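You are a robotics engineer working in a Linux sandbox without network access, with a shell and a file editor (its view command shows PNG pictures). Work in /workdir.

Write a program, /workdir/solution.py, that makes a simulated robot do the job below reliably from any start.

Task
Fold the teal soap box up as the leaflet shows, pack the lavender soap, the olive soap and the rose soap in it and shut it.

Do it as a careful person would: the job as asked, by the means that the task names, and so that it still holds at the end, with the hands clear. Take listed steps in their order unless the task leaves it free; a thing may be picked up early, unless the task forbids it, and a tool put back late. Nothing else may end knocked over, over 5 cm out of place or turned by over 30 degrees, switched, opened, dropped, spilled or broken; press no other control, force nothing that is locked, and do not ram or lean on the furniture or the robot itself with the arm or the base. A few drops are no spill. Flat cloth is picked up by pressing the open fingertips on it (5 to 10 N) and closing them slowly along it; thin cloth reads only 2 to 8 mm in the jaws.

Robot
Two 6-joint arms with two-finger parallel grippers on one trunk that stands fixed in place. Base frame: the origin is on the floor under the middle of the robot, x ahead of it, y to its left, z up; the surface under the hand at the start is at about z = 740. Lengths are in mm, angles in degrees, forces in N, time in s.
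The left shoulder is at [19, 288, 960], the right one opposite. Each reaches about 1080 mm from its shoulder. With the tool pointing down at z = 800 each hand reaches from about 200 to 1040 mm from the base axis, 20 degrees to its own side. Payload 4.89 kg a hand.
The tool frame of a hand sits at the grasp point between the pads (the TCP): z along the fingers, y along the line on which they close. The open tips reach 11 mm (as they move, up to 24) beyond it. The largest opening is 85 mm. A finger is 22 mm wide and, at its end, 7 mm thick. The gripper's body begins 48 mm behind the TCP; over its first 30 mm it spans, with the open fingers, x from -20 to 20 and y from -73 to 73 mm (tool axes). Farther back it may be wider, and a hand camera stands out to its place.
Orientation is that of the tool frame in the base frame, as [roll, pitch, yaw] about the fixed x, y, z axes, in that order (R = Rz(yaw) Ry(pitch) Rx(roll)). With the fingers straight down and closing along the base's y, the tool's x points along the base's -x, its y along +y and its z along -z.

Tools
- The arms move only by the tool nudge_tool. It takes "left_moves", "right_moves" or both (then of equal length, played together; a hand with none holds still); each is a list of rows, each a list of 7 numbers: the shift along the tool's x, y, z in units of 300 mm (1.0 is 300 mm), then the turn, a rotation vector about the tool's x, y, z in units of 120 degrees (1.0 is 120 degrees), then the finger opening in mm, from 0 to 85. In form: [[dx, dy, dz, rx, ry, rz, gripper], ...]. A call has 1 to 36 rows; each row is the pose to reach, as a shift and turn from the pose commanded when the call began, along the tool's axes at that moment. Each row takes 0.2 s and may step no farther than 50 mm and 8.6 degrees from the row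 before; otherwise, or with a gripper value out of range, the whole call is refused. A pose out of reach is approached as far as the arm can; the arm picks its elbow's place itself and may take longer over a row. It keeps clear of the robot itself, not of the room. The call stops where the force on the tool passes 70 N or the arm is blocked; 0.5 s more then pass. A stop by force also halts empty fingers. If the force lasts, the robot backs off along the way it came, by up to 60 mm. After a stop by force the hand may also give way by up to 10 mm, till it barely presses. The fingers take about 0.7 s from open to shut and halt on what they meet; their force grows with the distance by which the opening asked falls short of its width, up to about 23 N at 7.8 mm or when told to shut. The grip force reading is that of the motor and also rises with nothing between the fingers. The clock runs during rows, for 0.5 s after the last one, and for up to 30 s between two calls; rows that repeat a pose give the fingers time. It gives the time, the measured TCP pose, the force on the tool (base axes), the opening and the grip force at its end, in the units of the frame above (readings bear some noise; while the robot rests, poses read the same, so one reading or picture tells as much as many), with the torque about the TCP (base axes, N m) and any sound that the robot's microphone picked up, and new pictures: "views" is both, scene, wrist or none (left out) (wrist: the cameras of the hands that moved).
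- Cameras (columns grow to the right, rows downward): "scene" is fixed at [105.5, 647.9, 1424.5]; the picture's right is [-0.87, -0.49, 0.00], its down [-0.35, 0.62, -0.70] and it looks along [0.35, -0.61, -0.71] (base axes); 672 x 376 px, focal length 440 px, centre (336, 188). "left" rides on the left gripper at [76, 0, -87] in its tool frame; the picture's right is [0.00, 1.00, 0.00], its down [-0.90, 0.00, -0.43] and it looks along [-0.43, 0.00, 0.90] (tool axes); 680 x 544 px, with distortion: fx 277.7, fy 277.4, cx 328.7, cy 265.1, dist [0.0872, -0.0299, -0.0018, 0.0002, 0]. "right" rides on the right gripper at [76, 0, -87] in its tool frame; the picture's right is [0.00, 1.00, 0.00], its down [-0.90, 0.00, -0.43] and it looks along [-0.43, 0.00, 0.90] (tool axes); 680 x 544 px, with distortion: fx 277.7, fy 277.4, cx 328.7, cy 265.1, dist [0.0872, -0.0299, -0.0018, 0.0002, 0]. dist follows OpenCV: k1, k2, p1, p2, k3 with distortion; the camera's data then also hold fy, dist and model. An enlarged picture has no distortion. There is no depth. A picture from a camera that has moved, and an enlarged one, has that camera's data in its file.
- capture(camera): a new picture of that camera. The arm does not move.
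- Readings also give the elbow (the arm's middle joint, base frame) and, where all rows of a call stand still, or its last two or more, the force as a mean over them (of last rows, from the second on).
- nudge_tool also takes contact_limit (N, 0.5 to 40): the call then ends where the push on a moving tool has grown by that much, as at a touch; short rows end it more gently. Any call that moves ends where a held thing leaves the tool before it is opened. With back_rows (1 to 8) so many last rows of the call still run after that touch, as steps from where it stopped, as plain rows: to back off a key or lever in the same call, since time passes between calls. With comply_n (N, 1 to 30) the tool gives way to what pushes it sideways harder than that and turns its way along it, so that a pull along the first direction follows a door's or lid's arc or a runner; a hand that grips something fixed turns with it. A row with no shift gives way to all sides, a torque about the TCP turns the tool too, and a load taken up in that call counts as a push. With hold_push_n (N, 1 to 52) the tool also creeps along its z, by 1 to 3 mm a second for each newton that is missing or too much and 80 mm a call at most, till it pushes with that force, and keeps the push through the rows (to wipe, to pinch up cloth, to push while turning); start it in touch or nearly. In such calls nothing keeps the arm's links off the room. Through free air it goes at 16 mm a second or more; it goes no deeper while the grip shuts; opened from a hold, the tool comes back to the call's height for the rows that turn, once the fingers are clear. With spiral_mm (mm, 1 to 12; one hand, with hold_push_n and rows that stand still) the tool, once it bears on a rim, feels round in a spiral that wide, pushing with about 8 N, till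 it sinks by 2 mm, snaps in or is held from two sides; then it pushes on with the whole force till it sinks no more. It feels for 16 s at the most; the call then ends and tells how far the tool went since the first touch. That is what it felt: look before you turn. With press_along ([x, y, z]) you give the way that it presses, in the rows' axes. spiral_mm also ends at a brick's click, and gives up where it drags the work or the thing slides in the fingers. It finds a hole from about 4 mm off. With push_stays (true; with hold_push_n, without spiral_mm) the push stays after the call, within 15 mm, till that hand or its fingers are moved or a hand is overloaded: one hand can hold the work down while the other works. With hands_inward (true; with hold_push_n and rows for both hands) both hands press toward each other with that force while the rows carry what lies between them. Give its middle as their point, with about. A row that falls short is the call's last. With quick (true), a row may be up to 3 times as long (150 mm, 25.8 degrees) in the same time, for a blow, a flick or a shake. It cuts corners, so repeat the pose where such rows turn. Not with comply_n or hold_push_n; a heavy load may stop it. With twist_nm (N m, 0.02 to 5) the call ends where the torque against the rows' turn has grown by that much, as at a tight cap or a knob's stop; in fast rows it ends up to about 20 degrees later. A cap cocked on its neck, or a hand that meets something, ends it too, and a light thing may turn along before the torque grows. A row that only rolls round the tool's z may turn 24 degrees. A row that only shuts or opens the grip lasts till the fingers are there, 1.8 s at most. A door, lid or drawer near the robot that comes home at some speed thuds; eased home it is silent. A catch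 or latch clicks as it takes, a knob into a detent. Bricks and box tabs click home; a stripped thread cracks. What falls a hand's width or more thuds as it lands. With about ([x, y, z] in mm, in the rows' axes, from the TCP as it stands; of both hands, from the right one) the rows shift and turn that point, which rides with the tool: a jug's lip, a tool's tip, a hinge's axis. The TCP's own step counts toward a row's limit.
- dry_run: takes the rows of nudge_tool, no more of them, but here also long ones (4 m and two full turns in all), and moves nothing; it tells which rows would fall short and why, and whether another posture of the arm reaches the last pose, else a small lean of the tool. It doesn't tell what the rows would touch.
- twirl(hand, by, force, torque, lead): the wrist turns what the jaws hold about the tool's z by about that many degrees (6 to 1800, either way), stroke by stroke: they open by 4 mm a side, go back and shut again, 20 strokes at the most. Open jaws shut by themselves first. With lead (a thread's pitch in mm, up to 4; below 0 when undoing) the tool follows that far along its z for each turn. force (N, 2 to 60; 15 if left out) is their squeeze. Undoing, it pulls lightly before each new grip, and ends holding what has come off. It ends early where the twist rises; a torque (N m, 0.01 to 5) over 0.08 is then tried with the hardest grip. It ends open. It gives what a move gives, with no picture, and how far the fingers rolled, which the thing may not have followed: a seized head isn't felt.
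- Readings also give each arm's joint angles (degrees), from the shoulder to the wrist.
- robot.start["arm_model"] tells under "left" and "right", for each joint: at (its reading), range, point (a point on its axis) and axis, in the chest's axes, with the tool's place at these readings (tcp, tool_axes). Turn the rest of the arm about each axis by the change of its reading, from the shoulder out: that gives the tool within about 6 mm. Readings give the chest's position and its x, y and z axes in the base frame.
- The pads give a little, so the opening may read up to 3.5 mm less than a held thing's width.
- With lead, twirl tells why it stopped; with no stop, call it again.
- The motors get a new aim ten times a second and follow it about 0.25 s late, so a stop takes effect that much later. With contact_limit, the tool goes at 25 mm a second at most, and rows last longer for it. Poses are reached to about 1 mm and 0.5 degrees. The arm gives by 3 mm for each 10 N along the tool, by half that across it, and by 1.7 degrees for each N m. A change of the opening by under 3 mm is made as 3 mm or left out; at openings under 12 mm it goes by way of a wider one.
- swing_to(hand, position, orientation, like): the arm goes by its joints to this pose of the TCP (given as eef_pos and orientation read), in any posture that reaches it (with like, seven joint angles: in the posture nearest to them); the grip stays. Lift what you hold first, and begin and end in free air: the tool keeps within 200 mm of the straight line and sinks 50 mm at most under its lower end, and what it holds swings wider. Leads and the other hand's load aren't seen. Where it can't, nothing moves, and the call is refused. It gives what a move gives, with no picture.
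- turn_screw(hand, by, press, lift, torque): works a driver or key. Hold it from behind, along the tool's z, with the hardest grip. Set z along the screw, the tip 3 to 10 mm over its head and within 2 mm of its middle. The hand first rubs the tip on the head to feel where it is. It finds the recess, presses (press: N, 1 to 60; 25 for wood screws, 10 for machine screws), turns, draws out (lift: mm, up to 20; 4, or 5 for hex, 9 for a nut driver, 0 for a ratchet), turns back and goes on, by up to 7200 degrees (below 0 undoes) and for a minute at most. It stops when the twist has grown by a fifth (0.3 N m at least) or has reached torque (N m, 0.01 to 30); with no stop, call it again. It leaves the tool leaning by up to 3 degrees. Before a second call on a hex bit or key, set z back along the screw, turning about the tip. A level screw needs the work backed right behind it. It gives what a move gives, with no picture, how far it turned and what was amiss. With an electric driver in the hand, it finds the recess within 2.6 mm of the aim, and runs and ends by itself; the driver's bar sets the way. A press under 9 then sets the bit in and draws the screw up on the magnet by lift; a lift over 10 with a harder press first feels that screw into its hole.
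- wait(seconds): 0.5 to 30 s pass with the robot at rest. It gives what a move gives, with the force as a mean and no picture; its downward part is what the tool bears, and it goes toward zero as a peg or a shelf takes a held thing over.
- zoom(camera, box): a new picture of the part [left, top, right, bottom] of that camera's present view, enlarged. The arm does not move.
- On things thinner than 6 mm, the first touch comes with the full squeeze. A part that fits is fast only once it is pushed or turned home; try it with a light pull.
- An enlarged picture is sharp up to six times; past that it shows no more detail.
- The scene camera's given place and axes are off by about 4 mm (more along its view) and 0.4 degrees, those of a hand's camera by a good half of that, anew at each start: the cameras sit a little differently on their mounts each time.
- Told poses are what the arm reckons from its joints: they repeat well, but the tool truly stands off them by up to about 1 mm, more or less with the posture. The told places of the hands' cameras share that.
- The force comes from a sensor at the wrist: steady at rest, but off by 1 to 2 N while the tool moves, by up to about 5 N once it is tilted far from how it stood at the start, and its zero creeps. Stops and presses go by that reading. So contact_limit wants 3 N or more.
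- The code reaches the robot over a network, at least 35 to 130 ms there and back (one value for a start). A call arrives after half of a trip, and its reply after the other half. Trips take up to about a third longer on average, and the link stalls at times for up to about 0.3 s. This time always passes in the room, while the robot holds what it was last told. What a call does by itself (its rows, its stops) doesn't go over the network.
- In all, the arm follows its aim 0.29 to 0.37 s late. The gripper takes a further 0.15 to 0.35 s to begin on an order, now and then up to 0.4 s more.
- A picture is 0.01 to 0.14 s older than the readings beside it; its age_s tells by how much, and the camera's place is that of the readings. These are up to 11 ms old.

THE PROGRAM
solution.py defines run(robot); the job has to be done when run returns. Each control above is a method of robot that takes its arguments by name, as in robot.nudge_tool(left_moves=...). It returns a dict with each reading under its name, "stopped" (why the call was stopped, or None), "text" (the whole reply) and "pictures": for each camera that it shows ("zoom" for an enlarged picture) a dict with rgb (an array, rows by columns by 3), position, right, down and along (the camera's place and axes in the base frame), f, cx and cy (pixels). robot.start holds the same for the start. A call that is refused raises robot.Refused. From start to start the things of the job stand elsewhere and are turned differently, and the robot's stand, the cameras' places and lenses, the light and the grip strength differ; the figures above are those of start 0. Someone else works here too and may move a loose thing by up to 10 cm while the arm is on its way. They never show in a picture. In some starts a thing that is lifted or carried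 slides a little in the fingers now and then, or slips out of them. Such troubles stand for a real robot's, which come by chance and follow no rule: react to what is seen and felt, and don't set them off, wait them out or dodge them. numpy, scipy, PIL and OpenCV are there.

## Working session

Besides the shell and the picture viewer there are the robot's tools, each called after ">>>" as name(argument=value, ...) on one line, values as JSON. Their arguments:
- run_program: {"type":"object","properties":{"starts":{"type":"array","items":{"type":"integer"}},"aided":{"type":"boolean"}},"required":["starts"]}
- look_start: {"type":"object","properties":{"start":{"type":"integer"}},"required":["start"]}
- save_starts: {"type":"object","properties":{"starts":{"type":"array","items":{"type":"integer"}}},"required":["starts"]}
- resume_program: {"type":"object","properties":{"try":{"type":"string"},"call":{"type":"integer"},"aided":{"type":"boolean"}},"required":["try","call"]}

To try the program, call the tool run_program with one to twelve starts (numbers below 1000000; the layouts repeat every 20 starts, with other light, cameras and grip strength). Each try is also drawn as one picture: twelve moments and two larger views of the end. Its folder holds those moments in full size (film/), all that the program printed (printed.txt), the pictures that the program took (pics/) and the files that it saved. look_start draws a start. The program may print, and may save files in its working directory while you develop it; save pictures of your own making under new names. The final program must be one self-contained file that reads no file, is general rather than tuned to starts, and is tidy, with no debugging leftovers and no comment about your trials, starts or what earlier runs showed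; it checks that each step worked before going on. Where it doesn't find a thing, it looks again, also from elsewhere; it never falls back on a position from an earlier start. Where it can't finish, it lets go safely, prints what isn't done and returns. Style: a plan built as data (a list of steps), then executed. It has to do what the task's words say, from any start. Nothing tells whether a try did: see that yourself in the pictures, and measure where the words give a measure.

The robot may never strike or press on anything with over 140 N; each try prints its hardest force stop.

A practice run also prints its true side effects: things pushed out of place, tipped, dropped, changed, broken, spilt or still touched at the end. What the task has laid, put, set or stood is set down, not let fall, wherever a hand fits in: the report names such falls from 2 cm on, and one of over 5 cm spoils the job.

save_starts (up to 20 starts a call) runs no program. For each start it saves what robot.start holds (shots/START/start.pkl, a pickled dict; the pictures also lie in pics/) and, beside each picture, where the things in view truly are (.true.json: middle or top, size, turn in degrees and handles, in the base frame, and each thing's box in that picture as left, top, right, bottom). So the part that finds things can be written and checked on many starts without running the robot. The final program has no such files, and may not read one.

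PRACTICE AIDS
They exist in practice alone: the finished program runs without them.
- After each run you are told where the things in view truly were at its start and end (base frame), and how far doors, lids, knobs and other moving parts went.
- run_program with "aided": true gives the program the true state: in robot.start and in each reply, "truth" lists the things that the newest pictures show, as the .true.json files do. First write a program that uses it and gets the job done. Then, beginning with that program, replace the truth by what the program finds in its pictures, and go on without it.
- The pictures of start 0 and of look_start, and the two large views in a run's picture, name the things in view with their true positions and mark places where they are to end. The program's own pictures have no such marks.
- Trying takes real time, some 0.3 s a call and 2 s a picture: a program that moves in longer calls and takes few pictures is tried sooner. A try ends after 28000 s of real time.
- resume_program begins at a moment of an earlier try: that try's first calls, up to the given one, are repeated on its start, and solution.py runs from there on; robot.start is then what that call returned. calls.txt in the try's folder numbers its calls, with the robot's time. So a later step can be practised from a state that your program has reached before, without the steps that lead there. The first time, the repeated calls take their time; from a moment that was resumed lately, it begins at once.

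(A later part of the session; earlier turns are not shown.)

>>> run_program(starts=[10], aided=true)

```text
start 10: the program ran to its end; ended at 5 s after 8 calls; force stops 0; side effects: none; picture: runs/002_start10/film.png
truly, at the start (base frame, mm): teal soap box middle [445.0, -35.0, 741.0], turned 0.0 degrees; lavender soap middle [360.0, -290.0, 749.0], turned 50.0 degrees; teal soap box inside top [445.0, -33.0, 743.0], turned 0.0 degrees; olive soap middle [611.0, -320.0, 749.0], turned 108.0 degrees; rose soap middle [611.0, -222.0, 749.0], turned -158.0 degrees; teal soap box right back ear middle [570.0, 58.0, 741.0], turned to 0.0 degrees (shut 90.0, open 0.0); box leaflet middle [745.0, 173.0, 873.0], turned -97.0 degrees; teal soap box right lid wing middle [561.0, 151.0, 741.0], turned to 0.0 degrees (shut 90.0, open 0.0); teal soap box right side middle [570.0, -36.0, 741.0], turned to 0.0 degrees (shut 90.0, open 0.0); teal soap box back wall middle [446.0, 60.0, 741.0], turned to -0.0 degrees (shut 90.0, open 0.0); teal soap box lid middle [447.0, 149.0, 741.0], turned to -0.0 degrees (shut 90.0, open 0.0); teal soap box lid flap middle [448.0, 233.0, 741.0], turned to 0.0 degrees (shut 90.0, open 0.0); teal soap box right front ear middle [569.0, -132.0, 741.0], turned to -0.0 degrees (shut 90.0, open 0.0); teal soap box front wall middle [445.0, -129.0, 741.0], turned to -0.0 degrees (shut 90.0, open 0.0); teal soap box left back ear middle [322.0, 60.0, 741.0], turned to 0.0 degrees (shut 90.0, open 0.0); teal soap box left lid wing middle [333.0, 152.0, 741.0], turned to 0.0 degrees (shut 90.0, open 0.0)
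truly, at the end (base frame, mm): teal soap box middle [445.0, -35.0, 741.0], turned 0.0 degrees; lavender soap middle [360.0, -290.0, 749.0], turned 50.0 degrees; teal soap box inside top [445.0, -33.0, 743.0], turned 0.0 degrees; olive soap middle [611.0, -320.0, 749.0], turned 108.0 degrees; rose soap middle [611.0, -222.0, 749.0], turned -158.0 degrees; teal soap box back wall middle [446.0, 60.0, 741.0], turned to -0.0 degrees (shut 90.0, open 0.0); teal soap box right back ear middle [570.0, 58.0, 741.0], turned to 0.0 degrees (shut 90.0, open 0.0); teal soap box lid middle [447.0, 149.0, 741.0], turned to -0.0 degrees (shut 90.0, open 0.0); teal soap box right side middle [570.0, -36.0, 741.0], turned to 0.0 degrees (shut 90.0, open 0.0); teal soap box right lid wing middle [561.0, 151.0, 741.0], turned to 0.0 degrees (shut 90.0, open 0.0); teal soap box left back ear middle [322.0, 60.0, 741.0], turned to 0.0 degrees (shut 90.0, open 0.0); teal soap box left side middle [321.0, -34.0, 741.0], turned to 0.0 degrees (shut 90.0, open 0.0); teal soap box left lid wing middle [333.0, 152.0, 741.0], turned to 0.0 degrees (shut 90.0, open 0.0); teal soap box front wall middle [445.0, -129.0, 741.0], turned to -0.0 degrees (shut 90.0, open 0.0); teal soap box lid flap middle [448.0, 233.0, 741.0], turned to 0.0 degrees (shut 90.0, open 0.0); teal soap box wall top middle [444.0, -155.0, 741.0], turned to -0.0 degrees (shut 90.0, open 0.0)
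truly, parts that move: teal soap box right back ear turns from 90 (shut) to 0 (open) degrees: 0 at the start, 0 to 0 on the way, 0 at the end; teal soap box right lid wing turns from 90 (shut) to 0 (open) degrees: 0 at the start, 0 to 0 on the way, 0 at the end; teal soap box right side turns from 90 (shut) to 0 (open) degrees: 0 at the start, 0 to 0 on the way, 0 at the end; teal soap box back wall turns from 90 (shut) to 0 (open) degrees: -0 at the start, -0 to -0 on the way, -0 at the end; teal soap box lid turns from 90 (shut) to 0 (open) degrees: -0 at the start, -0 to -0 on the way, -0 at the end; teal soap box lid flap turns from 90 (shut) to 0 (open) degrees: 0 at the start, 0 to 0 on the way, 0 at the end; teal soap box right front ear turns from 90 (shut) to 0 (open) degrees: -0 at the start, -0 to -0 on the way, -0 at the end; teal soap box front wall turns from 90 (shut) to 0 (open) degrees: -0 at the start, -0 to -0 on the way, -0 at the end
0], 'pivot': [570.0, -104.0, 741.0], 'now': -0.0, 'shut_open': [90.0, 0.0]}, {'name': 'teal soap box front wall', 'centre': [445.0, -129.0, 741.0], 'moves': 'turns', 'axis': [-1.0, 0.01, 0.0], 'pivot': [445.0, -106.0, 741.0], 'now': -0.0, 'shut_open': [90.0, 0.0]}, {'name': 'teal soap box left back ear', 'centre': [322.0, 60.0, 741.0], 'handles': [[332.0, 79.0, 741.0]], 'moves': 'turns', 'axis': [1.0, -0.01, 0.0], 'pivot': [321.0, 35.0, 741.0], 'now': 0.0, 'shut_open': [90.0, 0.0]}, {'name': 'teal soap box left lid wing', 'centre': [333.0, 152.0, 741.0], 'handles': [[321.0, 163.0, 741.0]], 'moves': 'turns', 'axis': [0.01, 1.0, 0.0], 'pivot': [350.0, 150.0, 741.0], 'now': 0.0, 'shut_open': [90.0, 0.0]}]
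clock: 1.8
left_eef_pos: [560.2, 189.9, 1040.0]
left_orientation: [-179.7, 32.0, 179.8]
left_contact_force: [-0.3, -0.5, 0.6]
left_moment: [0.1, -0.04, 0.01]
left_gripper_width: 85.2
left_grip_force: 0.1
left_joint angles: [13.7, -1.6, 0.0, 120.9, 150.6, 96.8, 11.5]
left_elbow: [47.1, 416.1, 1385.0]
right_eef_pos: [535.3, -482.7, 1018.0]
right_orientation: [-180.0, 0.1, -180.0]
right_contact_force: [-0.3, 0.4, -1.2]
right_moment: [-0.05, -0.04, -0.02]
right_gripper_width: 85.2
right_grip_force: 0.0
right_joint angles: [-23.8, -1.6, 0.0, 110.2, 108.7, 90.0, -23.8]
right_elbow: [51.8, -409.0, 1385.0]
left joints allow a turn about the tool's z of: [180.0, -160.0]
chest position: [0.0, -0.0, 960.3]
chest axes: [[1.0, 0.0001, 0.0], [-0.0001, 1.0, 0.0], [0.0, 0.0, 1.0]]
1.75 times; it has an f, cx and cy of its own
3.35 times; it has an f, cx and cy of its own
3.35 times; it has an f, cx and cy of its own
3.27 times; it has an f, cx and cy of its own
3.27 times; it has an f, cx and cy of its own
clock: 4.9
left_eef_pos: [470.5, 50.0, 999.7]
left_orientation: [179.6, -25.6, -179.6]
left_contact_force: [2.3, -0.1, -1.2]
left_moment: [-0.02, 0.38, 0.02]
left_gripper_width: 85.2
left_grip_force: 0.1
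left_joint angles: [23.6, 20.6, 0.0, 84.1, 80.9, 80.2, 21.8]
left_elbow: [194.1, 354.0, 1358.0]
right_eef_pos: [535.3, -482.9, 1017.9]
right_orientation: [-179.9, 0.1, -180.0]
right_contact_force: [-0.1, 0.3, -0.3]
right_moment: [-0.05, -0.01, -0.02]
right_gripper_width: 85.2
right_grip_force: 0.1
right_joint angles: [-23.8, -1.6, 0.0, 110.2, 108.7, 90.0, -23.8]
right_elbow: [51.8, -409.0, 1385.0]
left joints allow a turn about the tool's z of: [190.0, -150.0]
chest position: [0.1, -0.1, 960.3]
chest axes: [[1.0, 0.0, -0.0001], [0.0, 1.0, 0.0001], [0.0001, -0.0001, 1.0]]
```

```bash
cd /workdir; ls -R runs/002_start10; cat runs/002_start10/calls.txt | cut -c1-200; python3 - <<'E'
import pickle
from PIL import Image
o=pickle.load(open('runs/002_start10/out.pkl','rb'))
for k,v in o.items():
    for c,p in v.items(): print(k,c,p['rgb'].shape)
ims=[Image.fromarray(o['z%d'%k]['zoom']['rgb']).rotate(180) for k in range(5)]
ims[0].save('/tmp/a.png')
w,h=ims[1].size
M=Image.new('RGB',(2*w,2*h))
for k,i in enumerate([4,3,2,1]): M.paste(ims[i],((k%2)*w,(k//2)*h))
M.save('/tmp/b.png')
Image.fromarray(o['zb']['zoom']['rgb']).save('/tmp/c.png')
E
```

```text
runs/002_start10:
calls.txt
film
film.png
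out.pkl
pics
printed.txt
solution.py

runs/002_start10/film:
00_0s.png
01_0s.png
02_2s.png
03_2s.png
04_2s.png
05_2s.png
06_5s.png
07_5s.png
08_5s.png
09_5s.png
10_5s.png
11_5s.png

runs/002_start10/pics:
000_left.json
000_left.png
000_right.json
000_right.png
000_scene.json
000_scene.png
001_left.json
001_left.png
001_scene.json
001_scene.png
002_zoom.json
002_zoom.png
003_zoom.json
003_zoom.png
004_zoom.json
004_zoom.png
005_zoom.json
005_zoom.png
006_zoom.json
006_zoom.png
007_left.json
007_left.png
007_scene.json
007_scene.png
008_zoom.json
008_zoom.png
1 1.8 s nudge_tool
2 1.9 s zoom
3 2.1 s zoom
4 2.1 s zoom
5 2.2 s zoom
6 2.3 s zoom
7 4.9 s nudge_tool
8 5.0 s zoom
a scene (376, 672, 3)
a left (544, 680, 3)
z0 zoom (545, 680, 3)
z1 zoom (545, 680, 3)
z2 zoom (545, 680, 3)
z3 zoom (545, 680, 3)
z4 zoom (545, 680, 3)
b scene (376, 672, 3)
b left (544, 680, 3)
zb zoom (545, 680, 3)
```

View /tmp/b.png

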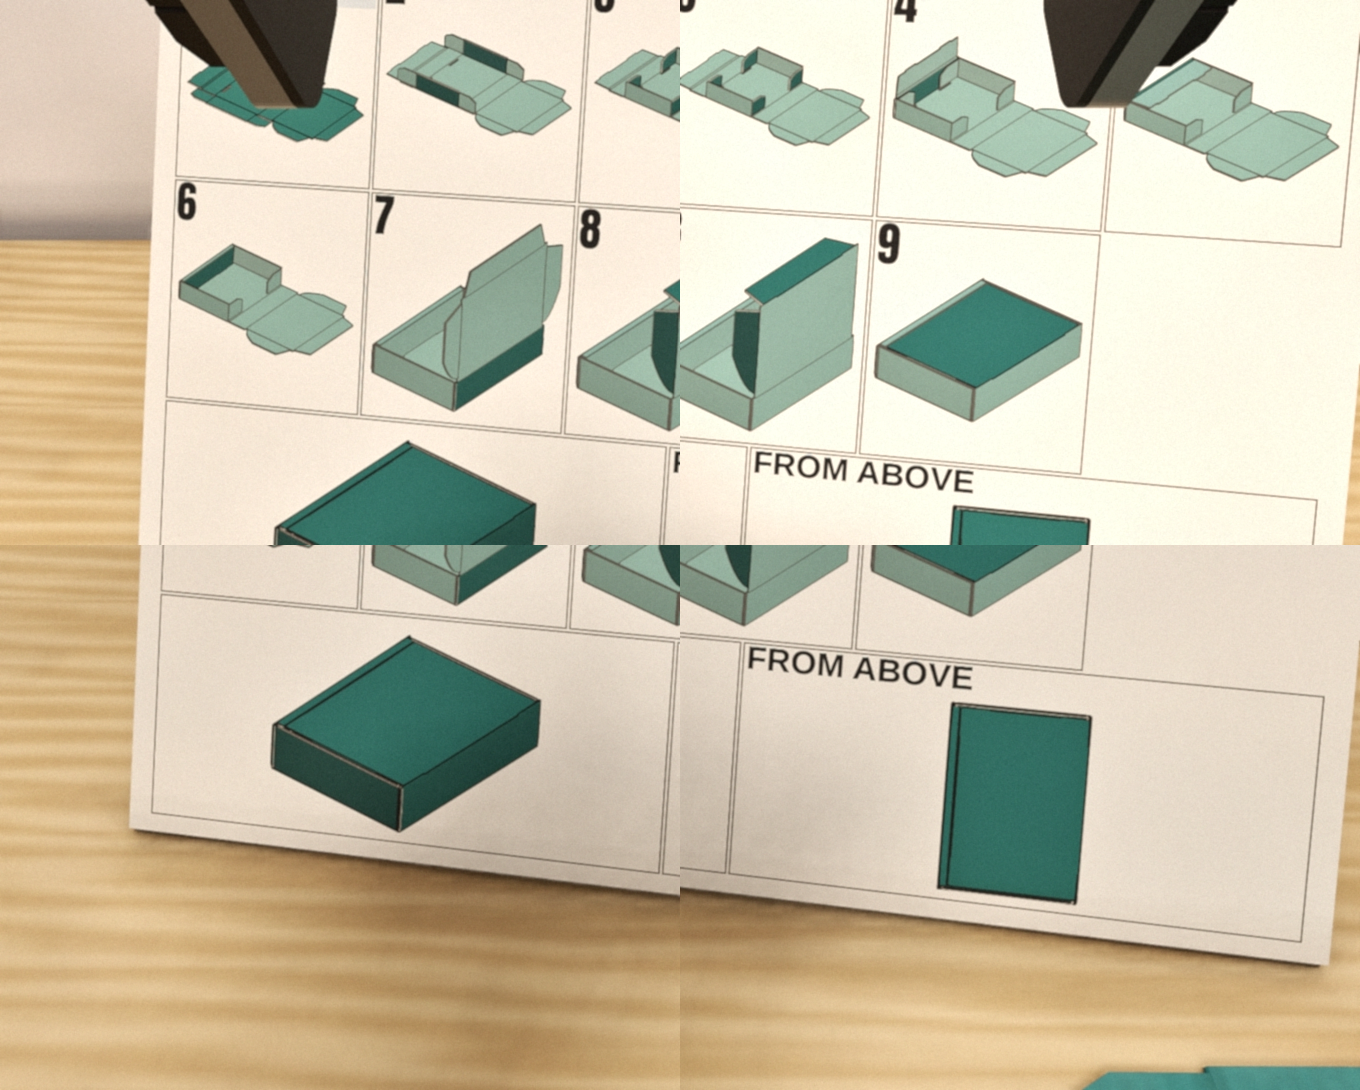

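View /tmp/c.png

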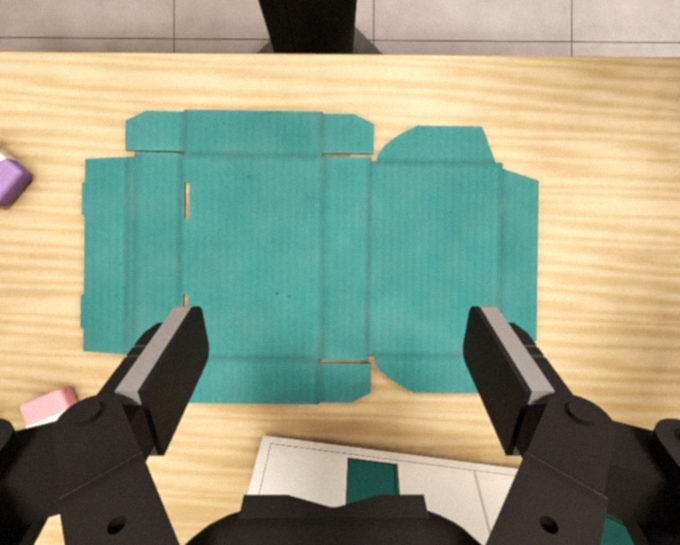

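```bash
cd /workdir; python3 - <<'E'
import json,glob,pickle,numpy as np
from collections import defaultdict
acc=defaultdict(lambda: defaultdict(list))
for i in range(20):
    d={}
    for c in ['scene','left','right']:
        for t in json.load(open(f'/workdir/shots/{i}/pics/000_{c}.true.json'))['things']:
            d[t['name']]=t
    b=d['teal soap box']; c=np.array(b['centre']); 
    # refine yaw from far parts
    a=np.radians(b['yaw'])
    if 'teal soap box lid' in d and 'teal soap box front wall' in d:
        v=np.array(d['teal soap box lid']['centre'])-np.array(d['teal soap box front wall']['centre']); a=np.arctan2(-v[0],v[1])
    R=np.array([[np.cos(a),-np.sin(a),0],[np.sin(a),np.cos(a),0],[0,0,1]])
    for n,t in d.items():
        if 'pivot' in t:
            acc[n]['centre'].append(R.T@(np.array(t['centre'])-c))
            acc[n]['pivot'].append(R.T@(np.array(t['pivot'])-c))
            acc[n]['axis'].append(R.T@(np.array(t['axis'])))
            if 'handles' in t: acc[n]['h'].append(R.T@(np.array(t['handles'][0])-c))
            acc[n]['so'].append(t['shut_open'])
np.set_printoptions(precision=1,suppress=True)
for n,v in acc.items():
    print(n[14:],len(v['centre']),{k:np.mean(x,0) for k,x in v.items()}, np.std(v['pivot'],0))
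E
cat > solution.py <<'E'
import numpy as np, pickle
from PIL import Image
from scipy.spatial.transform import Rotation as Rot

def pose(r,h):
    return np.array(r[h+'_eef_pos'],float), Rot.from_euler('xyz',r[h+'_orientation'],degrees=True).as_matrix()

def goto(robot,r,h,p,R,g=85,views='none'):
    p0,R0=pose(r,h)
    d=R0.T@(np.array(p)-p0); w=Rot.from_matrix(R0.T@R).as_rotvec(degrees=True)
    n=int(max(np.linalg.norm(d)/30,np.linalg.norm(w)/7))+1
    rows=[[*(d*k/n/300),*(w*k/n/120),g] for k in range(1,n+1)]
    return robot.nudge_tool(**{h+'_moves':[[float(x) for x in q] for q in rows]},views=views)

def run(robot):
    r=robot.start
    out={}
    down=np.diag([-1.,1,-1])
    z=robot.zoom(camera='scene',box=[50,90,162,180]); out['leaf']=z['pictures']
    R=Rot.from_euler('y',0,degrees=True).as_matrix()@down
    r=goto(robot,r,'left',[520,-40,900],R,views='wrist')
    out['a']=r['pictures']
    for k,b in enumerate([[100,0,340,190],[320,0,560,190],[100,150,340,340],[320,150,560,340]]):
        z=robot.zoom(camera='left',box=b); out['za%d'%k]=z['pictures']
    r=goto(robot,r,'left',[520,160,900],R,views='wrist')
    out['b']=r['pictures']
    for k,b in enumerate([[100,0,340,190],[320,0,560,190],[100,150,340,340],[320,150,560,340]]):
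        z=robot.zoom(camera='left',box=b); out['zb%d'%k]=z['pictures']
    # look at the left hand with the right camera
    r=goto(robot,r,'left',[450,50,900],R,g=0)
    Rr=Rot.from_euler('z',90,degrees=True).as_matrix()@Rot.from_euler('y',-65,degrees=True).as_matrix()@down
    r=goto(robot,r,'right',[450,-170,980],Rr,g=85,views='wrist')
    out['h0']=r['pictures']; print(r['text'])
    r=goto(robot,r,'left',[450,50,900],Rot.from_euler('z',90,degrees=True).as_matrix()@down,g=0)
    out['h1']=robot.capture(camera='right')['pictures']
    r=goto(robot,r,'left',[450,50,900],Rot.from_euler('z',90,degrees=True).as_matrix()@down,g=85)
    r=robot.wait(seconds=1)
    out['h2']=robot.capture(camera='right')['pictures']
    print(r['text'])
    pickle.dump(out,open('out.pkl','wb'))
E
```

```text
right side 20 {'centre': array([124.3,  -0.1,   0. ]), 'pivot': array([101.5,   0. ,   0. ]), 'axis': array([-0., -1.,  0.]), 'so': array([90.,  0.])} [0.4 0.4 0. ]
right back ear 20 {'centre': array([124. ,  93.5,   0. ]), 'pivot': array([124.7,  68.2,   0. ]), 'axis': array([ 1., -0.,  0.]), 'h': array([119.9, 112.8,   0. ]), 'so': array([90.,  0.])} [0.4 0.5 0. ]
back wall 20 {'centre': array([-0. , 94.4,  0. ]), 'pivot': array([ 0.1, 71.7,  0. ]), 'axis': array([ 1., -0.,  0.]), 'so': array([90.,  0.])} [0.5 0.4 0. ]
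right front ear 18 {'centre': array([124. , -96.7,   0. ]), 'pivot': array([124.8, -68.1,   0. ]), 'axis': array([-1.,  0.,  0.]), 'h': array([ 119.6, -119. ,    0. ]), 'so': array([90.,  0.])} [0.4 0.6 0. ]
front wall 16 {'centre': array([  0.1, -94.1,   0. ]), 'pivot': array([  0. , -71.4,   0. ]), 'axis': array([-1., -0.,  0.]), 'so': array([90.,  0.])} [0.3 0.4 0. ]
wall top 13 {'centre': array([   0.1, -120.1,    0. ]), 'pivot': array([   0.1, -116.6,    0. ]), 'axis': array([-1.,  0.,  0.]), 'so': array([90.,  0.])} [0.4 0.3 0. ]
right lid wing 19 {'centre': array([114.2, 186.1,   0. ]), 'pivot': array([ 97.1, 183.5,   0. ]), 'axis': array([-0., -1.,  0.]), 'h': array([126.3, 196.3,   0. ]), 'so': array([90.,  0.])} [0.8 0.5 0. ]
lid 20 {'centre': array([  0.2, 183.4,   0. ]), 'pivot': array([  0. , 116.7,   0. ]), 'axis': array([ 1., -0.,  0.]), 'so': array([90.,  0.])} [0.5 0.4 0. ]
inner wall 11 {'centre': array([   0. , -145.3,    0. ]), 'pivot': array([  -0.1, -123.2,    0. ]), 'axis': array([-1.,  0.,  0.]), 'h': array([  -0.1, -159.5,    0. ]), 'so': array([90.,  0.])} [0.5 0.4 0. ]
left side 12 {'centre': array([-124.3,    0.1,    0. ]), 'pivot': array([-101.5,    0.2,    0. ]), 'axis': array([-0.,  1.,  0.]), 'so': array([90.,  0.])} [0.3 0.4 0. ]
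lid flap 12 {'centre': array([  0.2, 268. ,   0. ]), 'pivot': array([  0.2, 249.7,   0. ]), 'axis': array([ 1., -0.,  0.]), 'h': array([  0.4, 278.6,   0. ]), 'so': array([90.,  0.])} [1.1 0.3 0. ]
left lid wing 10 {'centre': array([-113.7,  186.4,    0. ]), 'pivot': array([-96.7, 183.6,   0. ]), 'axis': array([0., 1., 0.]), 'h': array([-125.6,  196.5,    0. ]), 'so': array([90.,  0.])} [0.9 0.5 0. ]
left back ear 12 {'centre': array([-123.9,   93.9,    0. ]), 'pivot': array([-124.7,   68.4,    0. ]), 'axis': array([1., 0., 0.]), 'h': array([-114.6,  112.9,    0. ]), 'so': array([90.,  0.])} [0.2 0.4 0. ]
left front ear 1 {'centre': array([-123.5,  -96.7,    0. ]), 'pivot': array([-124.4,  -68.9,    0. ]), 'axis': array([-1., -0.,  0.]), 'h': array([-114.1, -119.1,    0. ]), 'so': array([90.,  0.])} [0. 0. 0.]
```

>>> run_program(starts=[10])

```text
start 10: the program ran to its end; ended at 17 s after 18 calls; force stops 0; side effects: none; picture: runs/003_start10/film.png
truly, at the start (base frame, mm): teal soap box middle [445.0, -35.0, 741.0], turned 0.0 degrees; lavender soap middle [360.0, -290.0, 749.0], turned 50.0 degrees; teal soap box inside top [445.0, -33.0, 743.0], turned 0.0 degrees; olive soap middle [611.0, -320.0, 749.0], turned 108.0 degrees; rose soap middle [611.0, -222.0, 749.0], turned -158.0 degrees; teal soap box right back ear middle [570.0, 58.0, 741.0], turned to 0.0 degrees (shut 90.0, open 0.0); box leaflet middle [745.0, 173.0, 873.0], turned -97.0 degrees; teal soap box right lid wing middle [561.0, 151.0, 741.0], turned to 0.0 degrees (shut 90.0, open 0.0); teal soap box right side middle [570.0, -36.0, 741.0], turned to 0.0 degrees (shut 90.0, open 0.0); teal soap box back wall middle [446.0, 60.0, 741.0], turned to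 -0.0 degrees (shut 90.0, open 0.0); teal soap box lid middle [447.0, 149.0, 741.0], turned to -0.0 degrees (shut 90.0, open 0.0); teal soap box lid flap middle [448.0, 233.0, 741.0], turned to 0.0 degrees (shut 90.0, open 0.0); teal soap box right front ear middle [569.0, -132.0, 741.0], turned to -0.0 degrees (shut 90.0, open 0.0); teal soap box front wall middle [445.0, -129.0, 741.0], turned to -0.0 degrees (shut 90.0, open 0.0); teal soap box left back ear middle [322.0, 60.0, 741.0], turned to 0.0 degrees (shut 90.0, open 0.0); teal soap box left lid wing middle [333.0, 152.0, 741.0], turned to 0.0 degrees (shut 90.0, open 0.0)
truly, at the end (base frame, mm): teal soap box middle [445.0, -35.0, 741.0], turned 0.0 degrees; lavender soap middle [360.0, -290.0, 749.0], turned 50.0 degrees; teal soap box inside top [445.0, -33.0, 743.0], turned 0.0 degrees; olive soap middle [611.0, -320.0, 749.0], turned 108.0 degrees; rose soap middle [611.0, -222.0, 749.0], turned -158.0 degrees; teal soap box back wall middle [446.0, 60.0, 741.0], turned to -0.0 degrees (shut 90.0, open 0.0); teal soap box lid middle [447.0, 149.0, 741.0], turned to -0.0 degrees (shut 90.0, open 0.0); teal soap box right back ear middle [570.0, 58.0, 741.0], turned to 0.0 degrees (shut 90.0, open 0.0); teal soap box left back ear middle [322.0, 60.0, 741.0], turned to 0.0 degrees (shut 90.0, open 0.0); teal soap box right side middle [570.0, -36.0, 741.0], turned to 0.0 degrees (shut 90.0, open 0.0); teal soap box right lid wing middle [561.0, 151.0, 741.0], turned to 0.0 degrees (shut 90.0, open 0.0); teal soap box left side middle [321.0, -34.0, 741.0], turned to 0.0 degrees (shut 90.0, open 0.0); teal soap box left lid wing middle [333.0, 152.0, 741.0], turned to 0.0 degrees (shut 90.0, open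 0.0); teal soap box inner wall middle [444.0, -180.0, 741.0], turned to 0.0 degrees (shut 90.0, open 0.0); teal soap box front wall middle [445.0, -129.0, 741.0], turned to -0.0 degrees (shut 90.0, open 0.0); teal soap box wall top middle [444.0, -155.0, 741.0], turned to -0.0 degrees (shut 90.0, open 0.0)
truly, parts that move: teal soap box right back ear turns from 90 (shut) to 0 (open) degrees: 0 at the start, 0 to 0 on the way, 0 at the end; teal soap box right lid wing turns from 90 (shut) to 0 (open) degrees: 0 at the start, 0 to 0 on the way, 0 at the end; teal soap box right side turns from 90 (shut) to 0 (open) degrees: 0 at the start, 0 to 0 on the way, 0 at the end; teal soap box back wall turns from 90 (shut) to 0 (open) degrees: -0 at the start, -0 to -0 on the way, -0 at the end; teal soap box lid turns from 90 (shut) to 0 (open) degrees: -0 at the start, -0 to -0 on the way, -0 at the end; teal soap box lid flap turns from 90 (shut) to 0 (open) degrees: 0 at the start, 0 to 0 on the way, 0 at the end; teal soap box right front ear turns from 90 (shut) to 0 (open) degrees: -0 at the start, -0 to -0 on the way, -0 at the end; teal soap box front wall turns from 90 (shut) to 0 (open) degrees: -0 at the start, -0 to -0 on the way, -0 at the end
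clock: 10.7
left_eef_pos: [449.4, 50.4, 900.3]
left_orientation: [179.9, -0.3, 180.0]
left_contact_force: [0.9, -1.4, -0.6]
left_moment: [0.19, 0.12, 0.0]
left_gripper_width: 0.0
left_grip_force: 28.1
left_joint angles: [29.0, 14.1, 0.0, 111.8, 125.6, 90.0, 29.0]
left_elbow: [146.9, 363.9, 1372.2]
right_eef_pos: [450.1, -170.2, 979.7]
right_orientation: [179.8, 64.8, -90.2]
right_contact_force: [-1.3, 1.1, -0.2]
right_moment: [0.0, -0.13, -0.13]
right_gripper_width: 85.2
right_grip_force: 0.0
right_joint angles: [-15.5, -2.7, 0.0, 132.7, 100.5, 29.3, -123.0]
right_elbow: [43.0, -408.1, 1385.1]
right joints allow a turn about the tool's z of: [290.0, -50.0]
chest position: [0.1, -0.0, 960.3]
chest axes: [[1.0, 0.0, -0.0001], [0.0, 1.0, 0.0], [0.0001, 0.0, 1.0]]
clock: 17.4
left_eef_pos: [450.6, 50.6, 899.6]
left_orientation: [-179.9, -0.2, -89.9]
left_contact_force: [0.2, -0.6, -0.3]
left_mean force: [-0.02, -0.54, -0.35]
left_moment: [0.08, 0.0, -0.01]
left_gripper_width: 85.2
left_grip_force: 0.1
left_joint angles: [28.9, 14.0, 0.0, 112.1, 126.2, 89.9, 119.0]
left_elbow: [146.9, 363.9, 1372.2]
right_eef_pos: [450.1, -170.3, 979.7]
right_orientation: [179.7, 64.8, -90.4]
right_contact_force: [-1.4, 1.1, -0.6]
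right_mean force: [-1.18, 0.86, -0.23]
right_moment: [0.05, -0.13, -0.15]
right_gripper_width: 85.2
right_grip_force: 0.1
right_joint angles: [-15.5, -2.7, 0.0, 132.7, 100.4, 29.3, -123.0]
right_elbow: [43.0, -408.1, 1385.1]
chest position: [0.0, -0.0, 960.3]
chest axes: [[1.0, 0.0, 0.0], [0.0, 1.0, 0.0], [0.0, 0.0, 1.0]]
```

```bash
cd /workdir; mkdir -p dev; cat > dev/cam.py <<'E'
import numpy as np, cv2
def project(p,P):
    P=np.asarray(P,float); d=P-p['position']
    z=d@p['along']; x=(d@p['right'])/z; y=(d@p['down'])/z
    if 'dist' in p and p['dist'] is not None:
        k1,k2,p1,p2,k3=p['dist']; r2=x*x+y*y; f=1+k1*r2+k2*r2*r2+k3*r2**3
        x,y=x*f+2*p1*x*y+p2*(r2+2*x*x), y*f+p1*(r2+2*y*y)+2*p2*x*y
    return np.stack([p['cx']+p['f']*x,p['cy']+p.get('fy',p['f'])*y],-1)
def ortho(p,c,yaw,xr,yr,s,z):
    xs=np.arange(xr[0],xr[1],1/s); ys=np.arange(yr[0],yr[1],1/s)
    Y,X=np.meshgrid(ys,xs)   # rows: x ; cols: y
    a=np.radians(yaw)
    P=np.stack([c[0]+np.cos(a)*X-np.sin(a)*Y,c[1]+np.sin(a)*X+np.cos(a)*Y,np.full_like(X,z)],-1)
    uv=project(p,P).astype(np.float32)
    return cv2.remap(p['rgb'],uv[...,0],uv[...,1],cv2.INTER_LINEAR)
E
python3 - <<'E'
import pickle,sys,numpy as np,cv2
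sys.path.insert(0,'dev')
from cam import *
from PIL import Image
o=pickle.load(open('runs/003_start10/out.pkl','rb'))
s=3
xr=(-160,160);yr=(-180,300)
M=None
for k in ['za0','za1','za2','za3','zb1','zb3']:
    im=ortho(o[k]['zoom'],(445.3,-35),-0.45,xr,yr,s,743)
    if M is None: M=im
    else:
        m=cv2.erode((M.sum(2)>0).astype(np.uint8),np.ones((5,5)))==0
        M[m]=im[m]
for x in range(-150,160,50):
    cv2.putText(M,str(x),(0,(x-xr[0])*s),0,0.4,(255,0,0)); cv2.line(M,(30,(x-xr[0])*s),(40,(x-xr[0])*s),(255,0,0))
Image.fromarray(M).save('/tmp/a.png')
ims=[Image.fromarray(o[k]['right']['rgb']).rotate(180).crop((140,100,540,544)) for k in ['h0','h1','h2']]
M=Image.new('RGB',(1200+680,444))
for i,im in enumerate(ims): M.paste(im,(400*i,0))
M.paste(Image.fromarray(o['leaf']['zoom']['rgb']),(1200,0))
M.save('/tmp/b.png')
E
```

```text
(no output)
```

View /tmp/a.png

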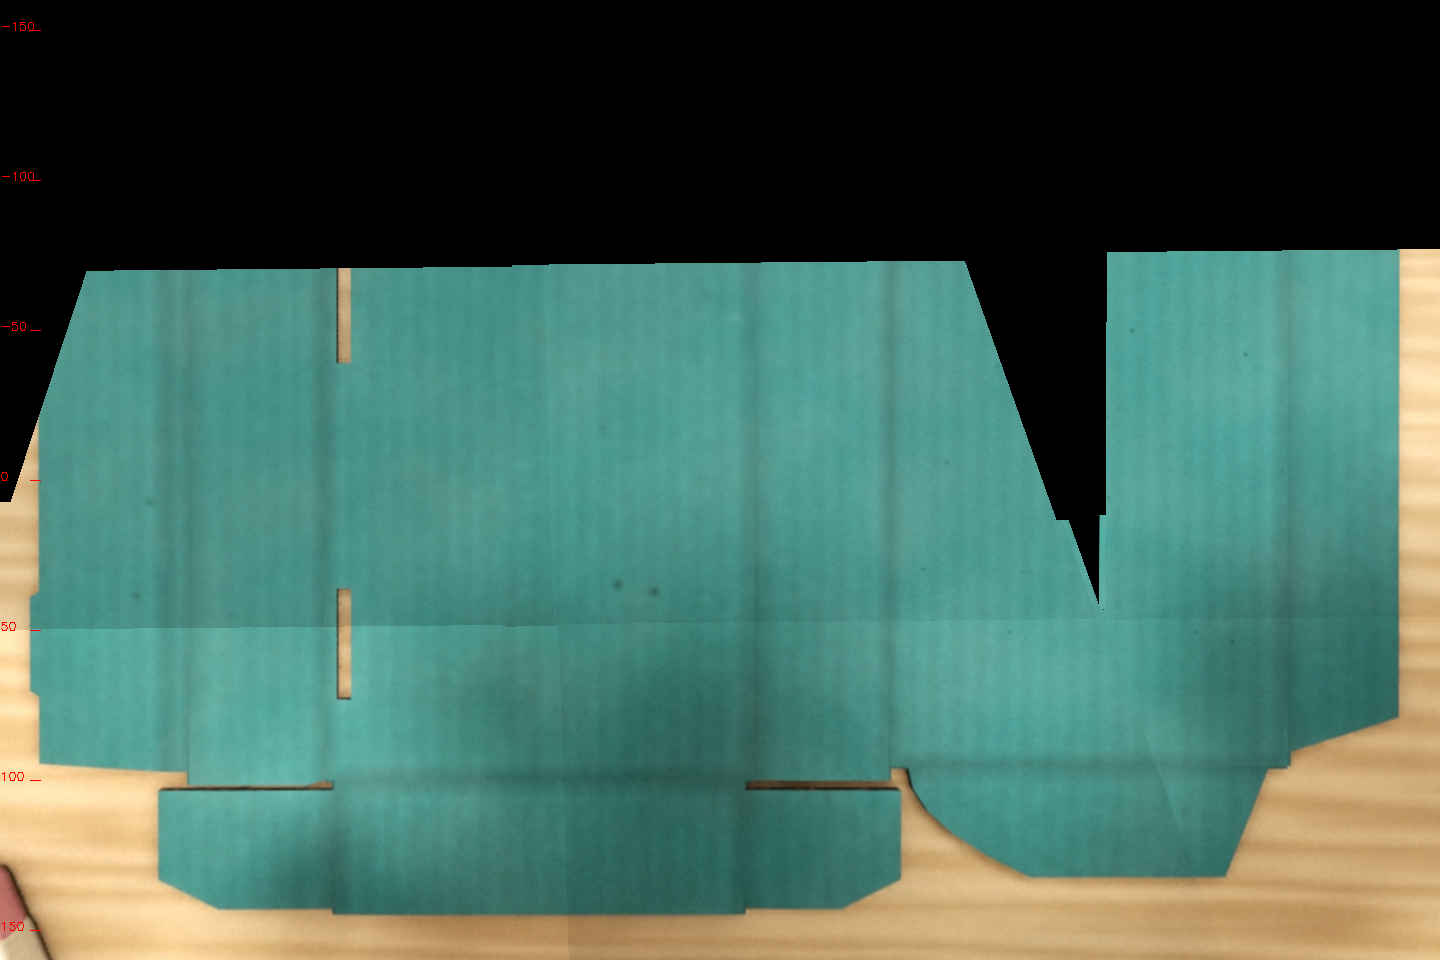

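View /tmp/b.png

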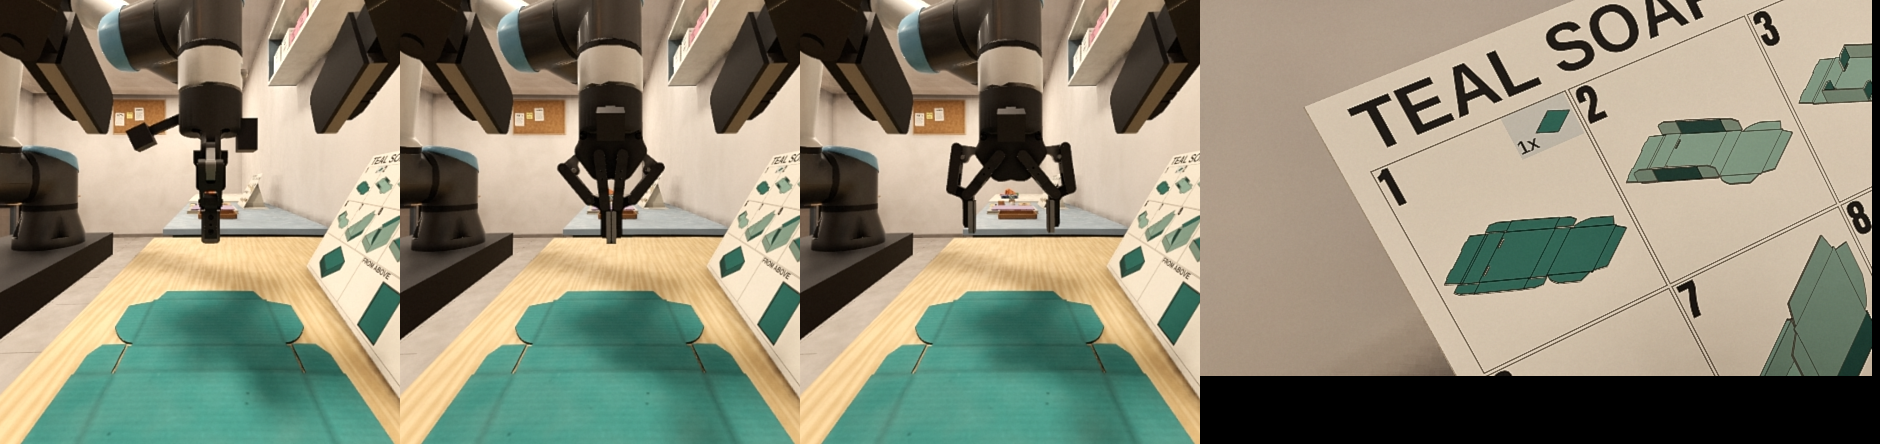

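```bash
cd /workdir; pip list 2>/dev/null | head -30
cat > dev/lib0.py <<'E'
import numpy as np, pickle
from scipy.spatial.transform import Rotation as Rot
np.set_printoptions(precision=1,suppress=True,linewidth=200)
LOG=open('log.txt','w')
def log(*a):
    print(*a,file=LOG,flush=True)
DOWN=np.diag([-1.,1,-1])
def rot(ax,deg): return Rot.from_euler(ax,deg,degrees=True).as_matrix()
def reach(g): return 24.3-57.15+np.sqrt(57.15**2-(g/2-5.5)**2)
def ori(spin=0,lx=0,ly=0):
    """hand leans (its body goes) toward +X by lx, toward +Y by ly"""
    return rot('x',-ly)@rot('y',lx)@rot('z',spin)@DOWN
class Rig:
    def __init__(s,robot):
        s.robot=robot; s.r=robot.start
        s.cmd={h:s.meas(h) for h in('left','right')}
        s.g={h:min(85.,max(0.,s.r[h+'_gripper_width'])) for h in s.cmd}
        s.o=np.zeros(3); s.B=np.eye(3)
    def meas(s,h):
        return np.array(s.r[h+'_eef_pos'],float), Rot.from_euler('xyz',s.r[h+'_orientation'],degrees=True).as_matrix()
    def frame(s,x,y,yaw,z=740.):
        s.o=np.array([x,y,z],float); s.B=rot('z',yaw)
    def tip(s,h,cmd=False):
        p,R=s.cmd[h] if cmd else s.meas(h)
        return s.B.T@(p+R[:,2]*reach(s.g[h])-s.o)
    def R(s,h): return s.B.T@s.cmd[h][1]
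    def F(s,h): return s.B.T@np.array(s.r.get(h+'_mean force') or s.r[h+'_contact_force'])
    def go(s,left=None,right=None,step=25,turn=6,hold=0,**kw):
        """waypoints: (tip, R or None, g or None)"""
        W={h:w for h,w in(('left',left),('right',right)) if w}
        K={}
        for h,w in W.items():
            p,R=s.cmd[h]; g=s.g[h]; K[h]=[(p,R,g)]
            for q in w:
                q=tuple(q)+(None,)*(3-len(q))
                if q[1] is not None: R=s.B@q[1]
                if q[2] is not None: g=q[2]
                if q[0] is not None: p=s.o+s.B@np.array(q[0],float)-R[:,2]*reach(g)
                K[h].append((p,R,g))
        m=max(len(k) for k in K.values())
        for h in K: K[h]+=[K[h][-1]]*(m-len(K[h]))
        P={h:[] for h in K}
        for i in range(1,m):
            n=1
            for h,k in K.items():
                n=max(n,int(np.ceil(np.linalg.norm(k[i][0]-k[i-1][0])/step)),int(np.ceil(np.degrees(Rot.from_matrix(k[i-1][1].T@k[i][1]).magnitude())/turn)))
            for h,k in K.items():
                w=Rot.from_matrix(k[i-1][1].T@k[i][1]).as_rotvec()
                for j in range(1,n+1):
                    t=j/n
                    P[h].append((k[i-1][0]*(1-t)+k[i][0]*t,k[i-1][1]@Rot.from_rotvec(w*t).as_matrix(),k[i][2]))
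        for h in P: P[h]+=[P[h][-1]]*hold
        N=len(next(iter(P.values())))
        a=0
        while a<N:
            b=min(N,a+(36 if turn<3 else 24)); args={}
            for h in P:
                p0,R0=s.cmd[h]
                args[h+'_moves']=[[*map(float,R0.T@(p-p0)/300),*map(float,Rot.from_matrix(R0.T@R).as_rotvec(degrees=True)/120),float(g)] for p,R,g in P[h][a:b]]
            k2=dict(kw)
            if b<N: k2.pop('views',None)
            s.r=s.robot.nudge_tool(**args,**k2)
            for h in P: s.cmd[h]=P[h][b-1][:2]; s.g[h]=P[h][b-1][2]
            if s.r['stopped'] or 'hold_push_n' in kw or 'comply_n' in kw:
                if s.r['stopped']: log('   stopped:',s.r['stopped'])
                for h in P: s.cmd[h]=s.meas(h)
                if s.r['stopped']: break
            extra=[l for l in s.r['text'].split('\n') if not l.startswith(('clock','left_','right_','chest','left joints','right joints'))]
            if extra: log('   text:',extra)
            a=b
        return s.r['stopped']
    def show(s,tag=''):
        log(tag,'t%.0f'%s.r['clock'],*['%s tip%s F%s'%(h[0],s.tip(h),s.F(h)) for h in('left','right')])
    def truth(s,cams=('scene',),only=None):
        T={}
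        for c in cams:
            r=s.robot.capture(camera=c)
            for t in r.get('truth',[]): T[t['name']]=t
        A={''.join(w[0] for w in n[14:].split())+('' if n[14:]!='lid' else 'id'):t['now'] for n,t in T.items() if 'now' in t}
        b=T.get('teal soap box')
        log('      ',{k:v for k,v in A.items() if (only is None and abs(v)>0.5) or (only and k in only)},b and (b['centre'],b['yaw'],b['tilt']))
        return T
E
cat > dev/e1.py <<'E'
def run(robot):
    g=Rig(robot); g.frame(445.3,-35,-0.45)
    g.go(left=[((-30,40,100),ori(0,-10,25),0),((-30,40,12),)],right=[((170,-20,100),ori(-90,0,-20),0),((170,-20,10),)])
    g.show('above')
    g.go(left=[((-30,40,-5),)],contact_limit=4,step=1.5); g.show('left touch')
    g.go(left=[(g.tip('left')-[0,0,3],)],step=1,hold=2); g.show('left press')
    g.go(right=[((170,-20,-5),)],contact_limit=4,step=1.5); g.show('right touch')
    g.go(right=[((170,-20,12),ori(-90,0,0))],hold=2); g.show('upright')
    g.go(right=[((170,-20,-5),)],contact_limit=4,step=1); g.show('right touch')
    for k in range(5):
        g.go(right=[(g.tip('right',True)+[0,0,0.5],)],hold=3); g.show('up')
        if abs(g.F('right')[2])<1.2: break
    z=g.tip('right',True)[2]
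    g.go(right=[((157,-20,z),)],hold=2,step=5); g.show('near')
    g.go(right=[((145,-20,z),)],contact_limit=4,step=0.7); g.show('edge')
    p=g.tip('right',True)
    g.go(right=[(p-[0.5,0,0],)],hold=3); g.show('press'); g.truth()
    robot.zoom(camera='right',box=[230,200,430,360])
    p=g.tip('right',True)
    for a in [3,6,10,15,20,25,30,40,50,60]:
        t=np.radians(a)
        g.go(right=[(p+[45*(np.cos(t)-1),0,45*np.sin(t)],)],hold=2,step=2); g.show('arc %d'%a); g.truth()
    g.go(right=[(g.tip('right',True)+[30,0,0],)],hold=2,step=5); g.show('rel'); g.truth()
    robot.wait(seconds=10); g.truth()
E
cat > dev/mk.sh <<'E'
#!/bin/bash
cd /workdir; cat "$@" > solution.py; python3 -m py_compile solution.py
E
chmod +x dev/mk.sh; dev/mk.sh dev/lib0.py dev/e1.py
```

```text
(no output)
```

>>> run_program(starts=[10], aided=true)

```text
start 10: the program ran to its end; ended at 57 s after 36 calls; force stops 0; side effects: wr gift box is still touched; picture: runs/004_start10/film.png
truly, at the start (base frame, mm): teal soap box middle [445.0, -35.0, 741.0], turned 0.0 degrees; lavender soap middle [360.0, -290.0, 749.0], turned 50.0 degrees; teal soap box inside top [445.0, -33.0, 743.0], turned 0.0 degrees; olive soap middle [611.0, -320.0, 749.0], turned 108.0 degrees; rose soap middle [611.0, -222.0, 749.0], turned -158.0 degrees; teal soap box right back ear middle [570.0, 58.0, 741.0], turned to 0.0 degrees (shut 90.0, open 0.0); box leaflet middle [745.0, 173.0, 873.0], turned -97.0 degrees; teal soap box right lid wing middle [561.0, 151.0, 741.0], turned to 0.0 degrees (shut 90.0, open 0.0); teal soap box right side middle [570.0, -36.0, 741.0], turned to 0.0 degrees (shut 90.0, open 0.0); teal soap box back wall middle [446.0, 60.0, 741.0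], turned to -0.0 degrees (shut 90.0, open 0.0); teal soap box lid middle [447.0, 149.0, 741.0], turned to -0.0 degrees (shut 90.0, open 0.0); teal soap box lid flap middle [448.0, 233.0, 741.0], turned to 0.0 degrees (shut 90.0, open 0.0); teal soap box right front ear middle [569.0, -132.0, 741.0], turned to -0.0 degrees (shut 90.0, open 0.0); teal soap box front wall middle [445.0, -129.0, 741.0], turned to -0.0 degrees (shut 90.0, open 0.0); teal soap box left back ear middle [322.0, 60.0, 741.0], turned to 0.0 degrees (shut 90.0, open 0.0); teal soap box left lid wing middle [333.0, 152.0, 741.0], turned to 0.0 degrees (shut 90.0, open 0.0)
truly, at the end (base frame, mm): teal soap box middle [443.0, -34.0, 742.0], turned -1.0 degrees; lavender soap middle [360.0, -290.0, 749.0], turned 50.0 degrees; teal soap box inside top [443.0, -32.0, 743.0], turned -1.0 degrees; olive soap middle [611.0, -320.0, 749.0], turned 108.0 degrees; rose soap middle [611.0, -222.0, 749.0], turned -158.0 degrees; teal soap box back wall middle [444.0, 60.0, 741.0], turned to -0.0 degrees (shut 90.0, open 0.0); teal soap box right side middle [567.0, -36.0, 741.0], turned to -0.0 degrees (shut 90.0, open 0.0); teal soap box right front ear middle [566.0, -133.0, 742.0], turned to 0.0 degrees (shut 90.0, open 0.0); teal soap box left back ear middle [320.0, 61.0, 742.0], turned to 0.0 degrees (shut 90.0, open 0.0); teal soap box left side middle [319.0, -32.0, 742.0], turned to 0.0 degrees (shut 90.0, open 0.0); teal soap box right back ear middle [568.0, 58.0, 742.0], turned to 0.0 degrees (shut 90.0, open 0.0); teal soap box lid middle [445.0, 149.0, 741.0], turned to 0.0 degrees (shut 90.0, open 0.0); teal soap box front wall middle [442.0, -128.0, 742.0], turned to 0.0 degrees (shut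 90.0, open 0.0); teal soap box left lid wing middle [331.0, 154.0, 742.0], turned to 0.0 degrees (shut 90.0, open 0.0); teal soap box wall top middle [441.0, -154.0, 742.0], turned to -0.0 degrees (shut 90.0, open 0.0); teal soap box left front ear middle [317.0, -129.0, 742.0], turned to 0.0 degrees (shut 90.0, open 0.0)
truly, parts that move: teal soap box right back ear turns from 90 (shut) to 0 (open) degrees: 0 at the start, 0 to 0 on the way, 0 at the end; teal soap box right lid wing turns from 90 (shut) to 0 (open) degrees: 0 at the start, 0 to 0 on the way, 0 at the end; teal soap box right side turns from 90 (shut) to 0 (open) degrees: 0 at the start, 0 to 0 on the way, -0 at the end; teal soap box back wall turns from 90 (shut) to 0 (open) degrees: -0 at the start, -0 to -0 on the way, -0 at the end; teal soap box lid turns from 90 (shut) to 0 (open) degrees: -0 at the start, -0 to -0 on the way, 0 at the end; teal soap box lid flap turns from 90 (shut) to 0 (open) degrees: 0 at the start, 0 to 0 on the way, 0 at the end; teal soap box right front ear turns from 90 (shut) to 0 (open) degrees: -0 at the start, -0 to -0 on the way, 0 at the end; teal soap box front wall turns from 90 (shut) to 0 (open) degrees: -0 at the start, -0 to -0 on the way, 0 at the end
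```

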